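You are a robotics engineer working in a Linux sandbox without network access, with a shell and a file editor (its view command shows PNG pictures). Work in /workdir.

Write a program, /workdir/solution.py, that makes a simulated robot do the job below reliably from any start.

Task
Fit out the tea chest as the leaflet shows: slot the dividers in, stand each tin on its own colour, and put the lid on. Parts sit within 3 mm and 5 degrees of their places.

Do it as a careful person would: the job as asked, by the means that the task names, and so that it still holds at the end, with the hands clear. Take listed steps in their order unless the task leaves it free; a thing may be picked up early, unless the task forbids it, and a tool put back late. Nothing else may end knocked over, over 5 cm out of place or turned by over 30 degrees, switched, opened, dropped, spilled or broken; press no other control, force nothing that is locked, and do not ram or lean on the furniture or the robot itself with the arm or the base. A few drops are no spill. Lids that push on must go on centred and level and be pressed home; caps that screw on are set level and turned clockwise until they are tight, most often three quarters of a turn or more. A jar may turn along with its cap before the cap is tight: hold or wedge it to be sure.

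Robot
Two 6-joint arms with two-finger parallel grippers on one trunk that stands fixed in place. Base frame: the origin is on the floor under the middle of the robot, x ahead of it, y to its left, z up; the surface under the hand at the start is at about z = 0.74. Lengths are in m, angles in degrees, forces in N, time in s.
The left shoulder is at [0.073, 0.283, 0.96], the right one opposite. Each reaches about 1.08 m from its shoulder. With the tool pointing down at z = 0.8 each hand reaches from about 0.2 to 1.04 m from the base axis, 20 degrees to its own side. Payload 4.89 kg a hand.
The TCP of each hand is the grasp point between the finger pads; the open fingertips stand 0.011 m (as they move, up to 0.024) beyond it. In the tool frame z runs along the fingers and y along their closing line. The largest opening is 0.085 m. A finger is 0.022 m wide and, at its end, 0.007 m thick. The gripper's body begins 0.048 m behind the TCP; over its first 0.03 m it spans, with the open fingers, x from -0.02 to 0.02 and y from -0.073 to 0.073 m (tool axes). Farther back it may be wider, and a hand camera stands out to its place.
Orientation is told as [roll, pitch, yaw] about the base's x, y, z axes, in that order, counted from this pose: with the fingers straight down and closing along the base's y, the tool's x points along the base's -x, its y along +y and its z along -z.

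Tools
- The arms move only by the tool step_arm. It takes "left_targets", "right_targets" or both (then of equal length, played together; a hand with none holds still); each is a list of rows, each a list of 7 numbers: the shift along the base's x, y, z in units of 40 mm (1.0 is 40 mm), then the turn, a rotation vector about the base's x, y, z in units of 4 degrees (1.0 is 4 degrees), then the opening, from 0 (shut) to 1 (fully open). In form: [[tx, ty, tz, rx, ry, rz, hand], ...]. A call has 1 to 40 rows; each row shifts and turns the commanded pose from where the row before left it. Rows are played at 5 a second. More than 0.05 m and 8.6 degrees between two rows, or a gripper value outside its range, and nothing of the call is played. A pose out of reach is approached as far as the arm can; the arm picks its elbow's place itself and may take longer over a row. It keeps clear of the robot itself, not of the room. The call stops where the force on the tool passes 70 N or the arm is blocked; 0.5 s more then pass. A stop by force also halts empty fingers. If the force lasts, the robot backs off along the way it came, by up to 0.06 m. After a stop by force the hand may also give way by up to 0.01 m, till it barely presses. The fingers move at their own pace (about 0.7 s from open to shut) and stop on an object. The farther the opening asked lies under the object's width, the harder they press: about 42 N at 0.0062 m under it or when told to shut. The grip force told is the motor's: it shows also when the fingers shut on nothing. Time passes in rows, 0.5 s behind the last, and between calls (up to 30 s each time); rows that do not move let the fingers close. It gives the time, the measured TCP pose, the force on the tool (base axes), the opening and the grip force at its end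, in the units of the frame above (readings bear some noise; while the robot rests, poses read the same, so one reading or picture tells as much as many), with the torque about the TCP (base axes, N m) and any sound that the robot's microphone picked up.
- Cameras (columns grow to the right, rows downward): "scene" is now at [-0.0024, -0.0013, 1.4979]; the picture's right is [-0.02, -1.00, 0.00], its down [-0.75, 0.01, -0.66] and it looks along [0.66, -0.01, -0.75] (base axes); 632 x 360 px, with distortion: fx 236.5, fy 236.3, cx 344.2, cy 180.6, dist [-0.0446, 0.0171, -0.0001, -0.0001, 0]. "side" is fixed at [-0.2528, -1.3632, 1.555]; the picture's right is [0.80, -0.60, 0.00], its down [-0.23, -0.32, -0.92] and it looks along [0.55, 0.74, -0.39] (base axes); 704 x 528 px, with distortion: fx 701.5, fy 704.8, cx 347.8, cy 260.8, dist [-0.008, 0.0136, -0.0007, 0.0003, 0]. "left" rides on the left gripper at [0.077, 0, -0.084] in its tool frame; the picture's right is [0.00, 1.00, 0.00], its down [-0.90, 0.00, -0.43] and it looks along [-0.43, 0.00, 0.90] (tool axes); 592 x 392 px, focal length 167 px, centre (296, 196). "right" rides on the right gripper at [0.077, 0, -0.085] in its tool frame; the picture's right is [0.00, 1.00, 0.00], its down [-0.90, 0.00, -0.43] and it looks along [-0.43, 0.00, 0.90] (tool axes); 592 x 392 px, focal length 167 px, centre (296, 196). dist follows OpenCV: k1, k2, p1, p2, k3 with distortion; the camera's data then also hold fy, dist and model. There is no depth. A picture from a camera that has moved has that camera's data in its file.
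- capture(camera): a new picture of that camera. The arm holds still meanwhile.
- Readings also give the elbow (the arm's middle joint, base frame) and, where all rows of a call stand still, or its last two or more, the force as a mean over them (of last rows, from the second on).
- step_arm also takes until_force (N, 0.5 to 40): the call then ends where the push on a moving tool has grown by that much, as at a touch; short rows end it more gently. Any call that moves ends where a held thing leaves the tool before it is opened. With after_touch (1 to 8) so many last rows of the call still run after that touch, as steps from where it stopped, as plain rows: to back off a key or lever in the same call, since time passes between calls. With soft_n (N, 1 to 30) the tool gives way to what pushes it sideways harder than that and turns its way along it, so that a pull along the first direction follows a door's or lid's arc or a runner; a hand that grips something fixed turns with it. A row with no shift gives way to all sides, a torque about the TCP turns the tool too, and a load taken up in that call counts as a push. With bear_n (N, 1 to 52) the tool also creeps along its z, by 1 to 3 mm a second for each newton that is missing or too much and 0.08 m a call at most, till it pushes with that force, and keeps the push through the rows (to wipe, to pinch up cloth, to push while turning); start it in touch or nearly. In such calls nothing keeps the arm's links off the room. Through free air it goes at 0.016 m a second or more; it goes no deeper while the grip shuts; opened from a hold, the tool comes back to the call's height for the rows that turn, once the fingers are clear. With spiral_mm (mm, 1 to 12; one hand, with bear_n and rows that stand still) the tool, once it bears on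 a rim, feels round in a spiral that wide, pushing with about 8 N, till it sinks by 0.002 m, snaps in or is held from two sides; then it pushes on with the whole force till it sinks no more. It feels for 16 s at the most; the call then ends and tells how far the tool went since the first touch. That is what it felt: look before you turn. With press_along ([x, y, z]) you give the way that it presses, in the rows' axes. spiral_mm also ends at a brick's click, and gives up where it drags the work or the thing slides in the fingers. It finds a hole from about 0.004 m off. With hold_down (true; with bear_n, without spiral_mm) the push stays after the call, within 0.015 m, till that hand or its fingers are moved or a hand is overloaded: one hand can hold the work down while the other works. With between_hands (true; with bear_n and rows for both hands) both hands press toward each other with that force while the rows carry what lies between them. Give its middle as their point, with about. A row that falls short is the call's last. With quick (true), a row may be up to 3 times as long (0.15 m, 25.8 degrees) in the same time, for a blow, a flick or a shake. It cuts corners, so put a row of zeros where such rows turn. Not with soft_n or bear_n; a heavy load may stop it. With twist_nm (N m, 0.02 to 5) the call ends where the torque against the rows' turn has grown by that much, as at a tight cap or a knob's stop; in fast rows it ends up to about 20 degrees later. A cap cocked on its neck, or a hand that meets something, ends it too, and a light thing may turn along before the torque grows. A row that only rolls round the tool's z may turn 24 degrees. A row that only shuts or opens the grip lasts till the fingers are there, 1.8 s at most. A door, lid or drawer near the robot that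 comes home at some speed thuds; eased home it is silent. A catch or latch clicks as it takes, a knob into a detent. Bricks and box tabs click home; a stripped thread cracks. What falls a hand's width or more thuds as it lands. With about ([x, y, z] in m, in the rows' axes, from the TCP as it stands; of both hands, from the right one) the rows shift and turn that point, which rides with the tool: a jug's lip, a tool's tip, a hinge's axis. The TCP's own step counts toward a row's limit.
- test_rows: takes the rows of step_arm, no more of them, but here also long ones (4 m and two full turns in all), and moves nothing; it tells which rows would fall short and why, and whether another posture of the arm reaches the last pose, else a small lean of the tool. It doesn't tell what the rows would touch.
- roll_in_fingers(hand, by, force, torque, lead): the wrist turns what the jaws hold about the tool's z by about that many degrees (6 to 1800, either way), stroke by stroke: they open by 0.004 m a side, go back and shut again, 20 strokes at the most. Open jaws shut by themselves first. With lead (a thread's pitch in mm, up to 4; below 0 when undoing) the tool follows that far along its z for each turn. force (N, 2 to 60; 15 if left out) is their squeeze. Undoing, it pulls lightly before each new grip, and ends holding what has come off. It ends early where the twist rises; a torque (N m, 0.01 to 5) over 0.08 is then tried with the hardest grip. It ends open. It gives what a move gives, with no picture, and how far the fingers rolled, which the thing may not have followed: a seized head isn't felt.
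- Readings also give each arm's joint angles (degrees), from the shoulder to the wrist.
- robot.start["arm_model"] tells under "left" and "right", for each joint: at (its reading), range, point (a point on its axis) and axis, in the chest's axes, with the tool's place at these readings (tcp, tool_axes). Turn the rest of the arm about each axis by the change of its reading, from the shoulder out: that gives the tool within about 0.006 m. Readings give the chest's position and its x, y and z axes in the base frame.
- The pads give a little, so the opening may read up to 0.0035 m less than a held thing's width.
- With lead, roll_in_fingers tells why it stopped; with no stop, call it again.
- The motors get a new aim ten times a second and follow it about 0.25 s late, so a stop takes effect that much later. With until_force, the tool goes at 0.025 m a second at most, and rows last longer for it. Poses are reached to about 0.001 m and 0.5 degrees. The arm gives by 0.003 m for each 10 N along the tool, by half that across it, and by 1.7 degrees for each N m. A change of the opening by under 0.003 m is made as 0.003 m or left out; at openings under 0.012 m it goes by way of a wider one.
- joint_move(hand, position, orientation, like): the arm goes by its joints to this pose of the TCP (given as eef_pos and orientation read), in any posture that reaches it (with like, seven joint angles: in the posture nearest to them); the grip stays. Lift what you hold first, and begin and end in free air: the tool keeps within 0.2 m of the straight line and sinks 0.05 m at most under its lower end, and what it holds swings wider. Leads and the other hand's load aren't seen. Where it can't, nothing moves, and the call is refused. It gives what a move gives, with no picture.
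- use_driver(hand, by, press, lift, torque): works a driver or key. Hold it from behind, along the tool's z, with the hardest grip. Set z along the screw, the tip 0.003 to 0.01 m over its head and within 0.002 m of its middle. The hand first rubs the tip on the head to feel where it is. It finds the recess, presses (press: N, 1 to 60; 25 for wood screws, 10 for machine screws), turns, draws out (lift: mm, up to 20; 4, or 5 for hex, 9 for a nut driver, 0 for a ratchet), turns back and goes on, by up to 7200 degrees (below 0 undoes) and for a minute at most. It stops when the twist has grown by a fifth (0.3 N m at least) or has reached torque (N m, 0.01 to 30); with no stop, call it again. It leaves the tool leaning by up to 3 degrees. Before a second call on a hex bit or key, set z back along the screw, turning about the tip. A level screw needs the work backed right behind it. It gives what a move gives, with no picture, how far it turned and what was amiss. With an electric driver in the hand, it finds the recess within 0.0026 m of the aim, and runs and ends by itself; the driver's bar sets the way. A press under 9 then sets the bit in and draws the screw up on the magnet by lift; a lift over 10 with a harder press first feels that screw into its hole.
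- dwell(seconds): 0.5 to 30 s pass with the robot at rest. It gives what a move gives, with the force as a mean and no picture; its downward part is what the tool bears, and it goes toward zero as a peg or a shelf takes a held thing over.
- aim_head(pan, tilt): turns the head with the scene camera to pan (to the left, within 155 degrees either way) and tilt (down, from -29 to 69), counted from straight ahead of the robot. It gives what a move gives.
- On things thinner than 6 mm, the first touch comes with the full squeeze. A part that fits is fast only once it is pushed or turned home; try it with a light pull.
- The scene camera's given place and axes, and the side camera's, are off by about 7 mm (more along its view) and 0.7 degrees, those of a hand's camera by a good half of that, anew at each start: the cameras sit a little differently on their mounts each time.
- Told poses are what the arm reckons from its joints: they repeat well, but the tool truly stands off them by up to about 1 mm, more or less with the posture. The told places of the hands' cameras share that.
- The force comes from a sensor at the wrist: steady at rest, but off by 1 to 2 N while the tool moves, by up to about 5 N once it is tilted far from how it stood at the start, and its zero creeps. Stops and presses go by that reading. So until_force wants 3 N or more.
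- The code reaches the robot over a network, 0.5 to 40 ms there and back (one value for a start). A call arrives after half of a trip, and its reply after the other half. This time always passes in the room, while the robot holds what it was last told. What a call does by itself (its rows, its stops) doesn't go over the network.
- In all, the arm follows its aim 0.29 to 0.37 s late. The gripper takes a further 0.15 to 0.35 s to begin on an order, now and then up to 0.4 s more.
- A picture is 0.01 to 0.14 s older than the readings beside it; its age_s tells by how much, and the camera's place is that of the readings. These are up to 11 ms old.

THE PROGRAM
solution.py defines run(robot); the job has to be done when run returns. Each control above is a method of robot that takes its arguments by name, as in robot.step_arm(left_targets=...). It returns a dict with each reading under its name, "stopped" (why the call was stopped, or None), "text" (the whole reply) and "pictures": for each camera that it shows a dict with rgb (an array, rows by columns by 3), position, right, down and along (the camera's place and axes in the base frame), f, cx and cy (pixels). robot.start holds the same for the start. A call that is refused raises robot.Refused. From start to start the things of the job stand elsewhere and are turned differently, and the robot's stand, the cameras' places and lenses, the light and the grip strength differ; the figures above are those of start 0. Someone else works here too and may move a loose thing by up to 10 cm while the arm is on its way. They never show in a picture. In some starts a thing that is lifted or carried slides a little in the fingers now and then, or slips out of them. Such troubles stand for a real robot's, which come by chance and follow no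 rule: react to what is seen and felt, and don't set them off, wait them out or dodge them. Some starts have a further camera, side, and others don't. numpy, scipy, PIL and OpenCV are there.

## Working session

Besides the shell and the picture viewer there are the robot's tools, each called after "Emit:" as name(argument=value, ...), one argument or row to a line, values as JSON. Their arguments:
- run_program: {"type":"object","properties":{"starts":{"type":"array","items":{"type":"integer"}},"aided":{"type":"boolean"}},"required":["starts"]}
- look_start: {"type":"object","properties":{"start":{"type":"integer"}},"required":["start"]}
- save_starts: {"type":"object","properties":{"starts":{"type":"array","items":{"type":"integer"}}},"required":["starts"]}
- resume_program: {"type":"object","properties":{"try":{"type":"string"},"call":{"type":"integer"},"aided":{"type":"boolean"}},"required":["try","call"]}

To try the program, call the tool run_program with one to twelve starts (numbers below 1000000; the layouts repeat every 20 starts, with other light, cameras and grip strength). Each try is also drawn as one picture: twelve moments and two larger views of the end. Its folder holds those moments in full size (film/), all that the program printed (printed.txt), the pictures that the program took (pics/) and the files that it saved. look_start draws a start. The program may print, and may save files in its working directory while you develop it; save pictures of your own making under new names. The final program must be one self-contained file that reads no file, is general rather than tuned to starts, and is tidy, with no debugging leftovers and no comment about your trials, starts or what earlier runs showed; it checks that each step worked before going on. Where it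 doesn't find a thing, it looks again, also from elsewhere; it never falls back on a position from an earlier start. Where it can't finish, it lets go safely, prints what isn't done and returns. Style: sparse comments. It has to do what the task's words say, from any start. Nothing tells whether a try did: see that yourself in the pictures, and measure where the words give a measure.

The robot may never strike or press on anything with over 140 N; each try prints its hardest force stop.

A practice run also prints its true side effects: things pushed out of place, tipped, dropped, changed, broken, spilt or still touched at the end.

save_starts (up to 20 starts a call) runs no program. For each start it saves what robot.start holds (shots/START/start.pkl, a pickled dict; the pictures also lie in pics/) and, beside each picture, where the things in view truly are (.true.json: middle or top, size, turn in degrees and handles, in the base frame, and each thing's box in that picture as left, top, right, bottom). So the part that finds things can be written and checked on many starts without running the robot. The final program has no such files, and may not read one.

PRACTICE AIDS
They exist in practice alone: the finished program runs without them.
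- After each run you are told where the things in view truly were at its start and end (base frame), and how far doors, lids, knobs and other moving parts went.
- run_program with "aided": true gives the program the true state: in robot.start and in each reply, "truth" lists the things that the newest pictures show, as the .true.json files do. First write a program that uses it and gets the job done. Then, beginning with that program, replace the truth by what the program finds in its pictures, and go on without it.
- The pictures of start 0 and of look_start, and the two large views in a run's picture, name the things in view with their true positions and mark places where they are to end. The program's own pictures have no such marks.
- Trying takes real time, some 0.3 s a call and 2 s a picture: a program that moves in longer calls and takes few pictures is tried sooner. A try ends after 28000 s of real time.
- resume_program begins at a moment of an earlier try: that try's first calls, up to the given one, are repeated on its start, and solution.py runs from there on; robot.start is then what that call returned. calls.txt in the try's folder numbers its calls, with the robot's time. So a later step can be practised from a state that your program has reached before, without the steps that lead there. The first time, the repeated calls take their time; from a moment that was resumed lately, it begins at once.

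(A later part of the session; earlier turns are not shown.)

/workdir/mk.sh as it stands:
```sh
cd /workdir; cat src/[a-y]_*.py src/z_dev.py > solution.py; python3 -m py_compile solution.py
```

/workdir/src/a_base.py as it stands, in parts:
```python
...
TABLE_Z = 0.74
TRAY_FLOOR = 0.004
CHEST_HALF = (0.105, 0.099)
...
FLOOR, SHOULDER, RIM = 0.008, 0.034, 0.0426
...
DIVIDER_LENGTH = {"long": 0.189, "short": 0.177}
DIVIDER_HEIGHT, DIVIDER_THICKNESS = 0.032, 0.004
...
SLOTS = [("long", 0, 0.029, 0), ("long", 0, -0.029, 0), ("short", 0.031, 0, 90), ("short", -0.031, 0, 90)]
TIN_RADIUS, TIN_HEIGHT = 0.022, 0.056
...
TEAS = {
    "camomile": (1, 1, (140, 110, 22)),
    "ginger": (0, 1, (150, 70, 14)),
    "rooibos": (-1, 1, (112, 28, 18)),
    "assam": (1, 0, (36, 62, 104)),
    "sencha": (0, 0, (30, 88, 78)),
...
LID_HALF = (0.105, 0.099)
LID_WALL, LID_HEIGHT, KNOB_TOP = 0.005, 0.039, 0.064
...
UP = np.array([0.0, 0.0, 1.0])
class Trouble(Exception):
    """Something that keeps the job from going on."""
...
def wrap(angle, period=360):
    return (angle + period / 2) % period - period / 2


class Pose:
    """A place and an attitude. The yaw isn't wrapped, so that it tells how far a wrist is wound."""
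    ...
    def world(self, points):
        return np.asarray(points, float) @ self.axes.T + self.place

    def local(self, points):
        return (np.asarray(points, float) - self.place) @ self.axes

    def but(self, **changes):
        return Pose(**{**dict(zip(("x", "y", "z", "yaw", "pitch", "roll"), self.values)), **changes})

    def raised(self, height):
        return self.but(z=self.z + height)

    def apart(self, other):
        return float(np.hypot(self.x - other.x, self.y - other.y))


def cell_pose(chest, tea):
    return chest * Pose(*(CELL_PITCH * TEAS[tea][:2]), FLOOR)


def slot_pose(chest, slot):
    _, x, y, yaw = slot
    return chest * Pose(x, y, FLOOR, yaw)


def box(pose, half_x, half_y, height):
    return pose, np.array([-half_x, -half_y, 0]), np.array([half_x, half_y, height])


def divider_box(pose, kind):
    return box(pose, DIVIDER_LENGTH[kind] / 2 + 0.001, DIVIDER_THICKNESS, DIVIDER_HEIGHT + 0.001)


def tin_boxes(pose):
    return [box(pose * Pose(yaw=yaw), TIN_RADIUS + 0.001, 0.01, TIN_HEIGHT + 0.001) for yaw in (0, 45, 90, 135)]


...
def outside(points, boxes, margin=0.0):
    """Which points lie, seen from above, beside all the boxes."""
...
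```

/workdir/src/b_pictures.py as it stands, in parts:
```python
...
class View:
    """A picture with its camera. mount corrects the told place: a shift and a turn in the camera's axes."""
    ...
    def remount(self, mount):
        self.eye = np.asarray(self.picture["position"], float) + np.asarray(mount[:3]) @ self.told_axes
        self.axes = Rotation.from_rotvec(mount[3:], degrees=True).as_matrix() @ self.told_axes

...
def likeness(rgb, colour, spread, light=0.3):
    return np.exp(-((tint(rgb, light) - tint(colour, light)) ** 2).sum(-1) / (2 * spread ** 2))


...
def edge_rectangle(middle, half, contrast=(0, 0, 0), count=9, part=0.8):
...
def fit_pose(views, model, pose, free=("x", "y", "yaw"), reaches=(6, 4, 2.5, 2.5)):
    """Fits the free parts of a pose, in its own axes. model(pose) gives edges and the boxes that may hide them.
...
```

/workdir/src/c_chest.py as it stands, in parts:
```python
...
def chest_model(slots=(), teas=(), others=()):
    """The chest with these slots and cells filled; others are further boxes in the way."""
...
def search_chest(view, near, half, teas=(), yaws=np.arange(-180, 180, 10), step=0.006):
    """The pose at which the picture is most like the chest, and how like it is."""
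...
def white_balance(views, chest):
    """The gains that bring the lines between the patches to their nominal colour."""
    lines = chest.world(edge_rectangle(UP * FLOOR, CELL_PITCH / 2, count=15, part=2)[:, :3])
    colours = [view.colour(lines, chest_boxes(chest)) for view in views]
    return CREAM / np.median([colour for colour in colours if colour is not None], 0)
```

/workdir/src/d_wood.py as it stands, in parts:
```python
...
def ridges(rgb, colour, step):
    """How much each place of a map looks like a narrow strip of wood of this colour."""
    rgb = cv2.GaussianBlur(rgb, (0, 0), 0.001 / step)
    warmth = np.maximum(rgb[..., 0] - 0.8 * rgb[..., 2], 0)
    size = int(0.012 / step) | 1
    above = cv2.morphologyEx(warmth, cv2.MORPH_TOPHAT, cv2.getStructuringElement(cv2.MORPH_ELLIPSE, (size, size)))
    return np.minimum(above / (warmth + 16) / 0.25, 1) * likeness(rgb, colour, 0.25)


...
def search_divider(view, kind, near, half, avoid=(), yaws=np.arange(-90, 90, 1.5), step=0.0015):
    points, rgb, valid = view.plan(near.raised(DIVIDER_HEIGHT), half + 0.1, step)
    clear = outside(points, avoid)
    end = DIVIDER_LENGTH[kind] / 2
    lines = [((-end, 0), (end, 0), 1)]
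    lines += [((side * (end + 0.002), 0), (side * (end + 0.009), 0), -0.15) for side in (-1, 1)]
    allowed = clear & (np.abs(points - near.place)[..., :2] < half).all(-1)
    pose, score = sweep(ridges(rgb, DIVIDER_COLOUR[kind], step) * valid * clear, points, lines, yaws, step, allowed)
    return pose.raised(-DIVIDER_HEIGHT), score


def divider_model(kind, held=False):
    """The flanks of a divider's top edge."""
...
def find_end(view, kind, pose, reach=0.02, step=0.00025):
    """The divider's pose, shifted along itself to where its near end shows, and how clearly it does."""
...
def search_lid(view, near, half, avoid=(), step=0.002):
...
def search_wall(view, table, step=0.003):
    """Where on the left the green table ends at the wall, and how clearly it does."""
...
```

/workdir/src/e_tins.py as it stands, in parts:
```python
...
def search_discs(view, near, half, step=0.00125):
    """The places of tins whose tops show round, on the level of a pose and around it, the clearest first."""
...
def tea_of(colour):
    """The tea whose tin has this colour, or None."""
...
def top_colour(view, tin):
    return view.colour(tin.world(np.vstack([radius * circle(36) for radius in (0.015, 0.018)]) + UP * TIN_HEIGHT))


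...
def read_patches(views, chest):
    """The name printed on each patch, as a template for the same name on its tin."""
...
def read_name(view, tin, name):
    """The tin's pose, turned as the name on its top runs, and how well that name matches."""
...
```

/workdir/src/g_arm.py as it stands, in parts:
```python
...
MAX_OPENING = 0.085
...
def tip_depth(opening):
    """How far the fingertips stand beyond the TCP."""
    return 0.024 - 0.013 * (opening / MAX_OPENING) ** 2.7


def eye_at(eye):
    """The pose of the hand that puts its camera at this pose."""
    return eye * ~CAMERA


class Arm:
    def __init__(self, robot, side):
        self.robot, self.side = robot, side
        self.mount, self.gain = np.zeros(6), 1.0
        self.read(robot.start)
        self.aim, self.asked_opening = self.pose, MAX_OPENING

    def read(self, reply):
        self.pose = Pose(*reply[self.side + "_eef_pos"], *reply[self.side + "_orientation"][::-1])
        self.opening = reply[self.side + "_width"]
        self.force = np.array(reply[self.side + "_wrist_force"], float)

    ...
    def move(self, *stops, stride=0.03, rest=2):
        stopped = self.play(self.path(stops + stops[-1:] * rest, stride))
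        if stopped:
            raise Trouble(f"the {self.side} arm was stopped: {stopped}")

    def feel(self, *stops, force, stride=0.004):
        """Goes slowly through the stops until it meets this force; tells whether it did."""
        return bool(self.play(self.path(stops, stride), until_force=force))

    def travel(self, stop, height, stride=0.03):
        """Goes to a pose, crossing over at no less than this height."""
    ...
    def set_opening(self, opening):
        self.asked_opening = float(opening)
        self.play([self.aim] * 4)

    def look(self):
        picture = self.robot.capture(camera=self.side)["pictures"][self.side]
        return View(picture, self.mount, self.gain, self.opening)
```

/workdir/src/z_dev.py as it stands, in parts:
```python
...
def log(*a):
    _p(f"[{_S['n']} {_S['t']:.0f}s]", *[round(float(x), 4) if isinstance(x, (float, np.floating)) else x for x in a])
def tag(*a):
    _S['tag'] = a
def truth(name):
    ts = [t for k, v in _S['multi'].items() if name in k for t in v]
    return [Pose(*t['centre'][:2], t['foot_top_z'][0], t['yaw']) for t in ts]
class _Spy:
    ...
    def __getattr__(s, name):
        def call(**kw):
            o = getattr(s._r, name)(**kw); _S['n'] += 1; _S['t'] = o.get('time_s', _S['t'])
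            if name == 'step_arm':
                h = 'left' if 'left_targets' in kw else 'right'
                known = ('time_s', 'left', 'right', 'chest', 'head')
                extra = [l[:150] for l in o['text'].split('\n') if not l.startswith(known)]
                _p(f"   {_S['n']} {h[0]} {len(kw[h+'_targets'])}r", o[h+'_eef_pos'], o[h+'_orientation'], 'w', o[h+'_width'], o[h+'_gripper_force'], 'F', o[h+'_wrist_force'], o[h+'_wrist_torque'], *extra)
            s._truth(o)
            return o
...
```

```bash
cd /workdir && python3 - <<'E'
s=open('src/d_wood.py').read()
s=s.replace('''    size = int(0.012 / step) | 1
    above = cv2.morphologyEx(warmth, cv2.MORPH_TOPHAT, cv2.getStructuringElement(cv2.MORPH_ELLIPSE, (size, size)))
    return np.minimum(above / (warmth + 16) / 0.25, 1) * likeness(rgb, colour, 0.25)
''','''    disc = cv2.getStructuringElement(cv2.MORPH_ELLIPSE, (int(0.012 / step) | 1,) * 2)
    above = cv2.morphologyEx(warmth, cv2.MORPH_TOPHAT, disc)
    crest = np.clip(4 * warmth / (cv2.dilate(warmth, disc) + 1) - 2.4, 0, 1)
    return np.minimum(above / (warmth + 16) / 0.25, 1) * crest * likeness(rgb, colour, 0.25)
''')
s=s.replace('''    clear = outside(points, avoid)
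    end =''','''    clear = outside(points, avoid, 0.004)
    end =''')
open('src/d_wood.py','w').write(s)
s=open('src/z_dev.py').read()
s=s.replace("""                known = ('time_s', 'left', 'right', 'chest', 'head')
                extra = [l[:150] for l in o['text'].split('\\n') if not l.startswith(known)]""","""                known = ('time_s', 'left_', 'right_', 'chest', 'head', 'stops so far')
                extra = [l[:230].replace('the force on the tool changed by as much as was asked; the commanded pose now lies on the row\\'s line, as far along as the tool got', 'TOUCH') for l in o['text'].split('\\n') if not l.startswith(known)]""")
s=s.replace("if name in k for t in v]","if k.startswith(name) or k.endswith(name) for t in v]")
open('src/z_dev.py','w').write(s)
s=open('src/g_arm.py').read()
s=s.replace('''class Arm:''','''class Setback(Trouble):
    """Something that another attempt may get past."""


class Arm:''')
s=s.replace('''            raise Trouble(f"the {self.side} arm was stopped: {stopped}")
''','''            raise Setback(f"the {self.side} arm was stopped: {stopped}")
        if np.linalg.norm(self.pose.place - self.aim.place) > 0.005:
            self.aim = self.pose
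            raise Setback(f"the {self.side} arm fell short of its aim")
''')
open('src/g_arm.py','w').write(s)
E
cat > src/h_job.py <<'E'
# ---------------------------------------------------------------- the job

CARRY = 0.078
FINGER_HALF_WIDTH, FINGER_THICKNESS, TIP_THICKNESS = 0.011, 0.013, 0.007
WRIST = (0, 0, 0.242)
# The forearm passes left of the wrist, and a window sill stands out from the wall.
WRIST_TO_WALL = 0.238
MAX_YAW = 125


def finger_room(hand, opening, tins):
    """The least gap between the fingers and the tins, seen from above."""
    if not tins:
        return 1.0
    level = np.abs(Pose(hand.x, hand.y, yaw=hand.yaw).local([tin.place for tin in tins]))
    along = np.maximum(level[:, 0] - FINGER_HALF_WIDTH - 0.0003 * abs(hand.pitch), 0)
    across = np.maximum(level[:, 1] - opening / 2 - FINGER_THICKNESS, 0)
    return np.hypot(along, across).min() - TIN_RADIUS


class Job:
    def __init__(self, robot):
        self.robot = robot
        self.left, self.right = Arm(robot, "left"), Arm(robot, "right")
        self.table, self.wall = TABLE_Z, None
        self.chest = self.lid = None
        self.names, self.tins = {}, {}
        self.slots, self.teas = [], []

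    # ------------------------------------------------------------ getting about

    def park(self, arm):
        arm.asked_opening = MAX_OPENING
        y = 0.3 if arm is self.left else -0.33
        arm.travel(Pose(0.47, y, self.table + 0.27), self.table + 0.16)

    def look_from(self, arm, eye):
        hand = eye_at(eye)
        if arm is self.left and self.wall:
            hand = hand.but(y=hand.y - max(hand.world(WRIST)[1] + WRIST_TO_WALL - self.wall, 0))
        arm.travel(hand, min(hand.z, self.table + 0.12))
        return arm.look()

    def chest_box(self):
        return box(self.chest, *CHEST_HALF, RIM)

    # ------------------------------------------------------------ the chest

    def see_chest(self, view, others=()):
        pose, support = fit_pose([view], chest_model(self.slots, self.teas, others), self.chest)
        log("chest", pose, support)
        if support > 0.6:
            self.chest = pose
        return support > 0.6

    def find_chest(self, arm):
        tag("find chest")
        for dx, dy, height in ((-0.07, 0, 0.26), (-0.12, 0, 0.36), (0, 0.1, 0.32), (0, -0.1, 0.32)):
            view = self.look_from(arm, Pose(self.chest.x + dx, self.chest.y + dy, self.table + height))
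            pose, score = search_chest(view, self.chest, 0.16, self.teas)
            log("search chest", pose, score)
            if score > 0.6:
                self.chest = pose
                if self.see_chest(view):
                    return
        raise Trouble("the chest isn't to be seen")

    def calibrate(self, arm):
        """Finds how the hand's camera sits, from five views of the empty chest."""
        tag("calib")
        views, chests = [], []
        for back, height, yaw, pitch in ((0.06, 0.22, 0, 0), (0.06, 0.18, 70, 0), (0, 0.22, 0, 15),
                                         (0.06, 0.18, -70, 0), (0.11, 0.15, 0, -22)):
            view = self.look_from(arm, self.chest.but(yaw=yaw) * Pose(-back, 0, height, pitch=pitch))
            view.remount(np.zeros(6))
            self.chest, score = search_chest(view, self.chest, 0.14)
            views.append(view)
            chests.append(fit_pose([view], chest_model(), self.chest, ("x", "y", "z", "yaw"))[0])
        mount, chest, support = calibrate(views, chests)
        log("mount", mount, chest, support)
        if support < 0.8:
            raise Setback("the views of the chest don't agree")
        arm.mount, arm.gain = mount, white_balance(views, chest)
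        self.chest, self.table = chest, chest.z
        self.names = self.names or read_patches(views, chest)

    # ------------------------------------------------------------ dividers

    def right_views(self):
        for x, dy, height in ((0.53, -0.25, 0.28), (0.63, -0.25, 0.3), (0.45, -0.1, 0.3), (0.55, -0.4, 0.3)):
            self.right.asked_opening = MAX_OPENING
            eye = Pose(x, self.chest.y + dy, self.table + height)
            yield self.look_from(self.right, eye), Pose(x + 0.08, eye.y, self.table + TRAY_FLOOR)

    def see_lid(self, view, near):
        pose, score = search_lid(view, near, 0.2, [self.chest_box()])
        pose, support = fit_pose([view], lid_model, pose)
        log("lid", pose, score, support)
        if score > 0.35 and support > 0.5:
            self.lid = pose
        return score > 0.35 and support > 0.5

    def find_divider(self, kind):
        tag("find divider", kind)
        for view, near in self.right_views():
            self.see_lid(view, near)
            avoid = [self.chest_box()] + ([box(self.lid, *LID_HALF, LID_HEIGHT)] if self.lid else [])
            pose, score = search_divider(view, kind, near, 0.2, avoid)
            log("search divider", pose, score)
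            if score > 0.6:
                return fit_pose([view], divider_model(kind), pose, ("y", "yaw"), (3, 2))[0]
        raise Setback(f"no {kind} divider is to be seen")

    def lid_gap(self, view, divider):
        """How far the lid is from the middle of the divider, to its left (above 0) or right."""
        if self.lid is None:
            return 1.0
        lid, support = fit_pose([view], lid_model, self.lid)
        log("lid beside", lid, support)
        if support > 0.4:
            self.lid = lid
        outline = divider.local(self.lid.world(edge_rectangle(0 * UP, LID_HALF, count=100, part=1)[:, :3]))
        beside = outline[np.abs(outline[:, 0]) < 0.015, 1]
        return min(beside, key=abs, default=1.0)

    def nudge_lid(self, divider, gap):
        """Slides the lid aside with a fingertip, to make room for the finger next to the divider."""
        arm, side = self.right, np.sign(gap)
        arm.asked_opening = 0.004
        start = divider.but(z=self.lid.z + LID_HEIGHT - 0.004 + tip_depth(0.004))
        arm.move(start.raised(0.008))
        if not arm.feel(start, force=6):
            arm.feel(start * Pose(y=side * (0.0205 - 0.002 - TIP_THICKNESS)), force=8, stride=0.002)
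        arm.move(start.raised(0.002), stride=0.004, rest=0)

    def take_divider(self, kind):
        """Returns the divider's pose in the hand."""
        arm, divider = self.right, self.find_divider(kind)
        tag("divider pre", kind)
        for _ in range(5):
            arm.asked_opening = 0.014
            above = divider.raised(0.075)
            arm.travel(above, self.table + 0.11)
            view = arm.look()
            divider, support = fit_pose([view], divider_model(kind), divider, ("y", "yaw"))
            divider, clearness = find_end(view, kind, divider)
            log("divider", divider, support, clearness)
            if support < 0.6 or clearness < 0.15:
                raise Setback(f"the {kind} divider isn't where it was seen")
            gap = self.lid_gap(view, divider)
            log("gap", gap)
            if abs(gap) < 0.018:
                self.nudge_lid(divider, gap)
            elif divider.apart(above) < 0.012:
                break
        else:
            raise Setback(f"there is no room beside the {kind} divider")
        grasp = divider.raised(DIVIDER_HEIGHT + 0.004)
        aside = grasp * Pose(y=-np.sign(gap) * np.clip(0.021 - abs(gap), 0, 0.003))
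        arm.move(aside.raised(0.034))
        if arm.feel(aside, force=6):
            raise Setback(f"the fingers met something beside the {kind} divider")
        arm.move(grasp, rest=1)
        arm.set_opening(0)
        if not 0.002 < arm.opening < 0.007:
            raise Setback(f"the fingers missed the {kind} divider")
        held = ~arm.pose * divider
        arm.move(grasp.raised(0.02), stride=0.007, rest=0)
        return Pose(held.x, 0, held.z)

    def insert_divider(self, slot, held):
        arm, kind = self.right, slot[0]
        half, depth = DIVIDER_LENGTH[kind] / 2, RIM - FLOOR

        def hand(inward, height, pitch=0.0):
            """The hand's pose with the divider's near lower corner so far from its home."""
            home = slot_pose(self.chest, slot)
            return home.but(yaw=wrap(home.yaw, 180)) * Pose(inward - half, 0, height, pitch=pitch) * Pose(half) * ~held

        tag("divider hover", kind)
        for _ in range(3):
            arm.travel(hand(-0.015, CARRY - FLOOR), self.table + CARRY - held.z)
            view = arm.look()
            if self.see_chest(view, [divider_box(arm.pose * held, kind)]):
                break
            self.find_chest(arm)
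        seen, clearness = find_end(view, kind, arm.pose * held, 0.012)
        log("in hand", ~arm.pose * seen, held, clearness, fit_pose([view], divider_model(kind, True), seen, ("y", "z", "yaw", "pitch"))[0].values - seen.values)
        if arm.opening < 0.002:
            raise Setback(f"the {kind} divider slipped out")
        if clearness > 0.1:
            held = ~arm.pose * seen
        arm.move(hand(0.0015, depth + 0.005, -3), stride=0.012)
        arm.feel(hand(0.0015, depth - 0.006, -3), hand(-0.0007, depth - 0.0065, -3), hand(-0.0007, depth - 0.01),
                 hand(0, depth - 0.015), hand(0, -0.005), force=10, stride=0.002)
        short = (arm.pose * held).z - self.chest.z - FLOOR
        log("short of home", short)
        arm.set_opening(0.014)
        arm.move(arm.aim.but(z=self.table + 0.11))
        self.slots.append(slot)
        tag("divider check", kind)
        view = self.look_from(arm, self.chest.but(yaw=wrap(self.chest.yaw + 45, 90)) * Pose(-0.09, 0, 0.19))
        self.see_chest(view)
        for s in self.slots:
            home = slot_pose(self.chest, s)
            pose, support = fit_pose([view], divider_model(s[0], True), home, ("y", "yaw"), (3, 2))
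            log("check", s, ~home * pose, support)

    # ------------------------------------------------------------ tins

    def note_tins(self, view, near, half):
        """Notes the tins that a view shows outside the chest."""
        found = {}
        for tin in search_discs(view, near.but(z=self.table + 0.003), half):
            if outside(tin.place, [self.chest_box()]):
                found.setdefault(tea_of(top_colour(view, tin)), tin)
        self.tins.update({tea: tin for tea, tin in found.items() if tea and tea not in self.teas})
        return found

    def survey_tins(self, tea):
        arm = self.left
        tag("tin survey")
        arm.asked_opening = MAX_OPENING
        for x, y, height in ((0.58, 0.26, 0.36), (0.68, 0.26, 0.3), (0.46, 0.2, 0.3), (0.55, 0, 0.36)):
            eye = Pose(x, self.chest.y + y, self.table + height)
            view = self.look_from(arm, eye)
            if tea in self.note_tins(view, eye.but(x=x + 0.05), 0.3):
                return
        raise Setback(f"the {tea} tin isn't to be seen")

    def see_tin(self, view, tea, near, half):
        """The pose of this tea's tin, if the view shows it standing near there."""
        for tin in search_discs(view, near, half):
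            if tea_of(top_colour(view, tin)) == tea:
                tin, support = fit_pose([view], tin_model, tin, ("x", "y"), (3, 2, 2))
                tin, match = read_name(view, tin, self.names[tea])
                log("tin", tea, tin, support, match)
                if match > 0.65:
                    return tin
        return None

    def plan_grip(self, tea, tin):
        """The hand's pose at the tin and at its cell, with room for the fingers and the forearm."""
        cell = cell_pose(self.chest, tea)
        placed = [cell_pose(self.chest, other) for other in self.teas]
        others = placed + [pose for other, pose in self.tins.items() if other != tea and pose.apart(tin) > 0.04]
        best, best_cost = None, np.inf
        for pitch in (0, 6, -6, 12, -12, 18, -18, 25, -25):
            for yaw in range(-MAX_YAW, MAX_YAW + 1, 5):
                grasp = Pose(tin.x, tin.y, tin.z + TIN_HEIGHT + 0.005 + 0.00015 * abs(pitch), yaw, pitch)
                cost = abs(pitch) * 3 + abs(yaw) / 4 + 5e4 * max(0.005 - finger_room(grasp, 0.058, others), 0)
                if grasp.world(WRIST)[1] > self.wall - WRIST_TO_WALL:
                    continue
                for left_over in (0, 20, -20, 45, -45, 90, -90):
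                    if cost + 10 * abs(left_over) >= best_cost:
                        break
                    release = cell.but(yaw=wrap(yaw + cell.yaw - tin.yaw + left_over), pitch=pitch)
                    total = cost + 10 * abs(left_over) + abs(release.yaw) / 4
                    total += 2e5 * max(0.003 - finger_room(release, 0.052, placed), 0)
                    if abs(release.yaw) <= MAX_YAW and total < best_cost:
                        best, best_cost = (grasp, release.yaw - yaw), total
        if best is None:
            raise Trouble(f"the {tea} tin stands too near the wall")
        log("grip", *best, best_cost)
        return best

    def stand_tin(self, tea):
        arm = self.left
        if tea not in self.tins:
            self.survey_tins(tea)
        tin = self.tins.pop(tea)
        tag("tin first", tea)
        arm.asked_opening = 0.058
        first = self.look_from(arm, Pose(tin.x - 0.04, tin.y, tin.z + 0.205))
        self.note_tins(first, tin, 0.13)
        self.tins.pop(tea, None)
        tin = self.see_tin(first, tea, tin, 0.11)
        if tin is None:
            raise Setback(f"the {tea} tin isn't where it was seen")
        grasp, spin = self.plan_grip(tea, tin)
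        grip = ~tin * grasp
        tag("tin pre", tea)
        arm.travel(grasp.raised(0.032), self.table + 0.105)
        view = arm.look()
        again = self.see_tin(view, tea, tin, 0.11)
        if again is None or again.apart(tin) > 0.004:
            if again:
                self.tins[tea] = again
            raise Setback(f"the {tea} tin has been moved")
        tin, support = fit_pose([first, view], tin_model, tin, ("x", "y", "z"), (3, 2, 2))
        log("tin joint", tin, support)
        grasp = tin * grip
        arm.move(grasp.raised(0.026), rest=1)
        if arm.feel(grasp, force=6):
            raise Setback(f"the fingers met something beside the {tea} tin")
        arm.set_opening(0)
        if not 0.039 < arm.opening < 0.047:
            raise Setback(f"the fingers missed the {tea} tin")
        held = ~arm.pose * tin
        held = held.but(y=0)
        tag("tin hover", tea)
        for _ in range(3):
            cell = cell_pose(self.chest, tea).but(yaw=tin.yaw + spin)
            hover = cell.but(z=self.table + CARRY) * ~held
            arm.travel(hover, hover.z, stride=0.025)
            view = arm.look()
            if self.see_chest(view, tin_boxes(arm.pose * held)):
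                break
            self.find_chest(arm)
        if arm.opening < 0.035:
            raise Setback(f"the {tea} tin slipped out")
        log("in hand", ~(arm.pose * held) * fit_pose([view], tin_model, arm.pose * held, ("x", "y"), (6, 4, 2, 2))[0])
        cell = cell_pose(self.chest, tea).but(yaw=tin.yaw + spin)
        release = cell * ~held
        arm.move(release.raised(0.062), rest=1)
        arm.feel(release.raised(-0.004), force=5, stride=0.005)
        log("short of home", arm.pose.z - release.z)
        arm.set_opening(0.052)
        arm.move(arm.aim.raised(0.03), stride=0.015, rest=0)
        tag("tin check", tea)
        self.teas.append(tea)
        view = self.look_from(arm, cell.but(yaw=arm.aim.yaw) * Pose(-0.04, 0, 0.205))
        self.see_chest(view)
        cell = cell_pose(self.chest, tea)
        tin = self.see_tin(view, tea, cell, 0.03)
        log("check", tea, tin and (~cell * tin).but(yaw=wrap(tin.yaw - cell.yaw)))

    # ------------------------------------------------------------ the lid

    def put_lid_on(self):
        arm = self.right
        tag("find lid")
        if not any(self.see_lid(view, near) for view, near in self.right_views()):
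            raise Setback("the lid isn't to be seen")
        spin = wrap(self.chest.yaw - self.lid.yaw, 180)
        grip = Pose(z=KNOB_TOP + 0.003, yaw=-spin / 2 - self.lid.yaw)
        arm.asked_opening = 0.05
        tag("lid pre")
        arm.travel((self.lid * grip).raised(0.035), self.table + 0.12)
        view = arm.look()
        lid, support = fit_pose([view], lid_model, self.lid, ("x", "y", "z", "yaw"))
        log("lid", lid, support)
        if support < 0.5:
            raise Setback("the lid has been moved")
        arm.move((lid * grip).raised(0.026), rest=1)
        if arm.feel(lid * grip, force=6):
            raise Setback("the fingers met something beside the knob")
        arm.set_opening(0)
        if not 0.015 < arm.opening < 0.027:
            raise Setback("the fingers missed the knob")
        held = ~arm.pose * lid
        arm.move(arm.aim.raised(0.02), stride=0.007, rest=0)
        tag("lid beside")
        seat = self.chest.but(yaw=lid.yaw + spin).raised(SHOULDER)
        beside = seat.but(y=seat.y - 0.24, z=self.table + CARRY) * ~held
        arm.travel(beside, beside.z, stride=0.02)
        view = arm.look()
        seen, support = fit_pose([view], lid_model, arm.pose * held, ("x", "y", "z", "yaw", "pitch", "roll"))
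        log("in hand", ~(arm.pose * held) * seen, support)
        held = ~arm.pose * fit_pose([view], lid_model, arm.pose * held)[0]
        self.see_chest(view, [box(arm.pose * held, *LID_HALF, LID_HEIGHT)])
        seat = self.chest.but(yaw=seat.yaw + wrap(self.chest.yaw - seat.yaw, 180)).raised(SHOULDER)
        tag("lid hover")
        arm.move(seat.but(z=self.table + CARRY) * ~held, stride=0.02)
        arm.look()
        arm.move(seat.raised(0.018) * ~held, stride=0.01)
        arm.look()
        arm.feel(seat.raised(-0.01) * ~held, force=20, stride=0.002)
        log("short of home", (arm.pose * held).z - seat.z)
        arm.set_opening(0.05)
        arm.move(arm.aim.raised(0.04), stride=0.015, rest=0)
        tag("lid check")
        view = self.look_from(arm, Pose(seat.x - 0.06, seat.y, self.table + 0.25))
        seen, support = fit_pose([view], lid_model, seat, ("x", "y", "z", "yaw", "pitch", "roll"))
        log("check lid", ~seat * seen, support)

    # ------------------------------------------------------------ all of it

    def attempt(self, arm, step, *arguments):
        for _ in range(4):
            try:
                return step(*arguments)
            except Setback as setback:
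                log("SETBACK", setback)
                arm.move(arm.aim.but(z=max(arm.aim.z, self.table + 0.14)))
        raise Trouble("gave up")

    def fit_divider(self, slot):
        self.insert_divider(slot, self.take_divider(slot[0]))

    def run(self):
        self.chest, score = search_chest(View(self.robot.start["pictures"]["scene"]), Pose(0.62, 0, self.table), 0.3)
        self.left.move(self.left.aim.but(y=min(self.left.aim.y, 0.3)), rest=0)
        self.park(self.right)
        self.attempt(self.left, self.calibrate, self.left)
        self.wall, clearness = search_wall(self.look_from(self.left, Pose(0.55, 0.3, self.table + 0.33)), self.table)
        log("wall", self.wall, clearness)
        self.park(self.left)
        self.attempt(self.right, self.calibrate, self.right)
        for slot in SLOTS:
            self.attempt(self.right, self.fit_divider, slot)
        self.park(self.right)
        for tea in TEAS:
            self.attempt(self.left, self.stand_tin, tea)
        self.park(self.left)
        self.attempt(self.right, self.put_lid_on)
        self.park(self.right)


def run(robot):
    Job(robot).run()
E
sh mk.sh
```

```text
(no output)
```

Emit:
run_program(
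  starts=[5],
  aided=true,
)

```text
start 5: the program ran to its end; ended at 465 s after 275 calls; force stops 0; side effects: chest lid is still touched; picture: runs/009_start5/film.png
truly, at the start (base frame, m): tea chest middle [0.621, 0.028, 0.761], turned -77.0 degrees; long divider middle [0.69, -0.177, 0.76], turned -6.0 degrees; short divider middle [0.685, -0.233, 0.76], turned -6.0 degrees; long divider middle [0.688, -0.205, 0.76], turned -6.0 degrees; short divider middle [0.682, -0.261, 0.76], turned -6.0 degrees; rooibos tin middle [0.509, 0.238, 0.768], turned -103.0 degrees; ginger tin middle [0.579, 0.387, 0.772], turned -115.0 degrees; camomile tin middle [0.735, 0.309, 0.772], turned -64.0 degrees; mint tin middle [0.623, 0.23, 0.772], turned -119.0 degrees; sencha tin middle [0.734, 0.231, 0.772], turned -115.0 degrees; assam tin middle [0.657, 0.387, 0.772], turned -64.0 degrees; berry tin middle [0.579, 0.309, 0.772], turned -98.0 degrees; rose tin middle [0.735, 0.387, 0.772], turned -81.0 degrees; oolong tin middle [0.657, 0.309, 0.772], turned -115.0 degrees; glazed lid middle [0.67, -0.381, 0.776], turned -96.0 degrees; black tray middle [0.676, -0.321, 0.747], turned -96.0 degrees
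truly, at the end (base frame, m): tea chest middle [0.622, 0.145, 0.761], turned -82.0 degrees; long divider middle [0.606, 0.13, 0.769], turned -86.0 degrees; short divider middle [0.618, 0.176, 0.78], turned 8.0 degrees; long divider middle [0.639, 0.143, 0.768], turned -87.0 degrees; short divider middle [0.628, 0.121, 0.816], turned -5.0 degrees; rooibos tin middle [0.672, 0.22, 0.78], turned -83.0 degrees; ginger tin middle [0.676, 0.152, 0.776], turned -56.0 degrees; camomile tin middle [0.694, 0.085, 0.776], turned -138.0 degrees; mint tin middle [0.606, 0.213, 0.784], turned -81.0 degrees; sencha tin middle [0.629, 0.146, 0.796], turned -24.0 degrees; assam tin middle [0.672, -0.098, 0.768], turned -80.0 degrees; berry tin middle [0.556, 0.194, 0.776], turned -81.0 degrees; rose tin middle [0.563, 0.128, 0.776], turned -83.0 degrees; oolong tin middle [0.572, 0.069, 0.776], turned -79.0 degrees; glazed lid middle [0.63, 0.01, 0.841], turned -79.0 degrees; leaflet middle [0.933, 0.008, 0.873], turned -92.0 degrees
right, self.put_lid_on)
    ~~~~~~~~~~~~^^^^^^^^^^^^^^^^^^^^^^^^^^^^^
  File "solution.py", line 1036, in attempt
    arm.move(arm.aim.but(z=max(arm.aim.z, self.table + 0.14)))
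    ~~~~~~~~^^^^^^^^^^^^^^^^^^^^^^^^^^^^^^^^^^^^^^^^^^^^^^^^^^
  File "solution.py", line 627, in move
    raise Setback(f"the {self.side} arm fell short of its aim")
<run_path>.Setback: the right arm fell short of its aim

END calls 275 cpu 43
```

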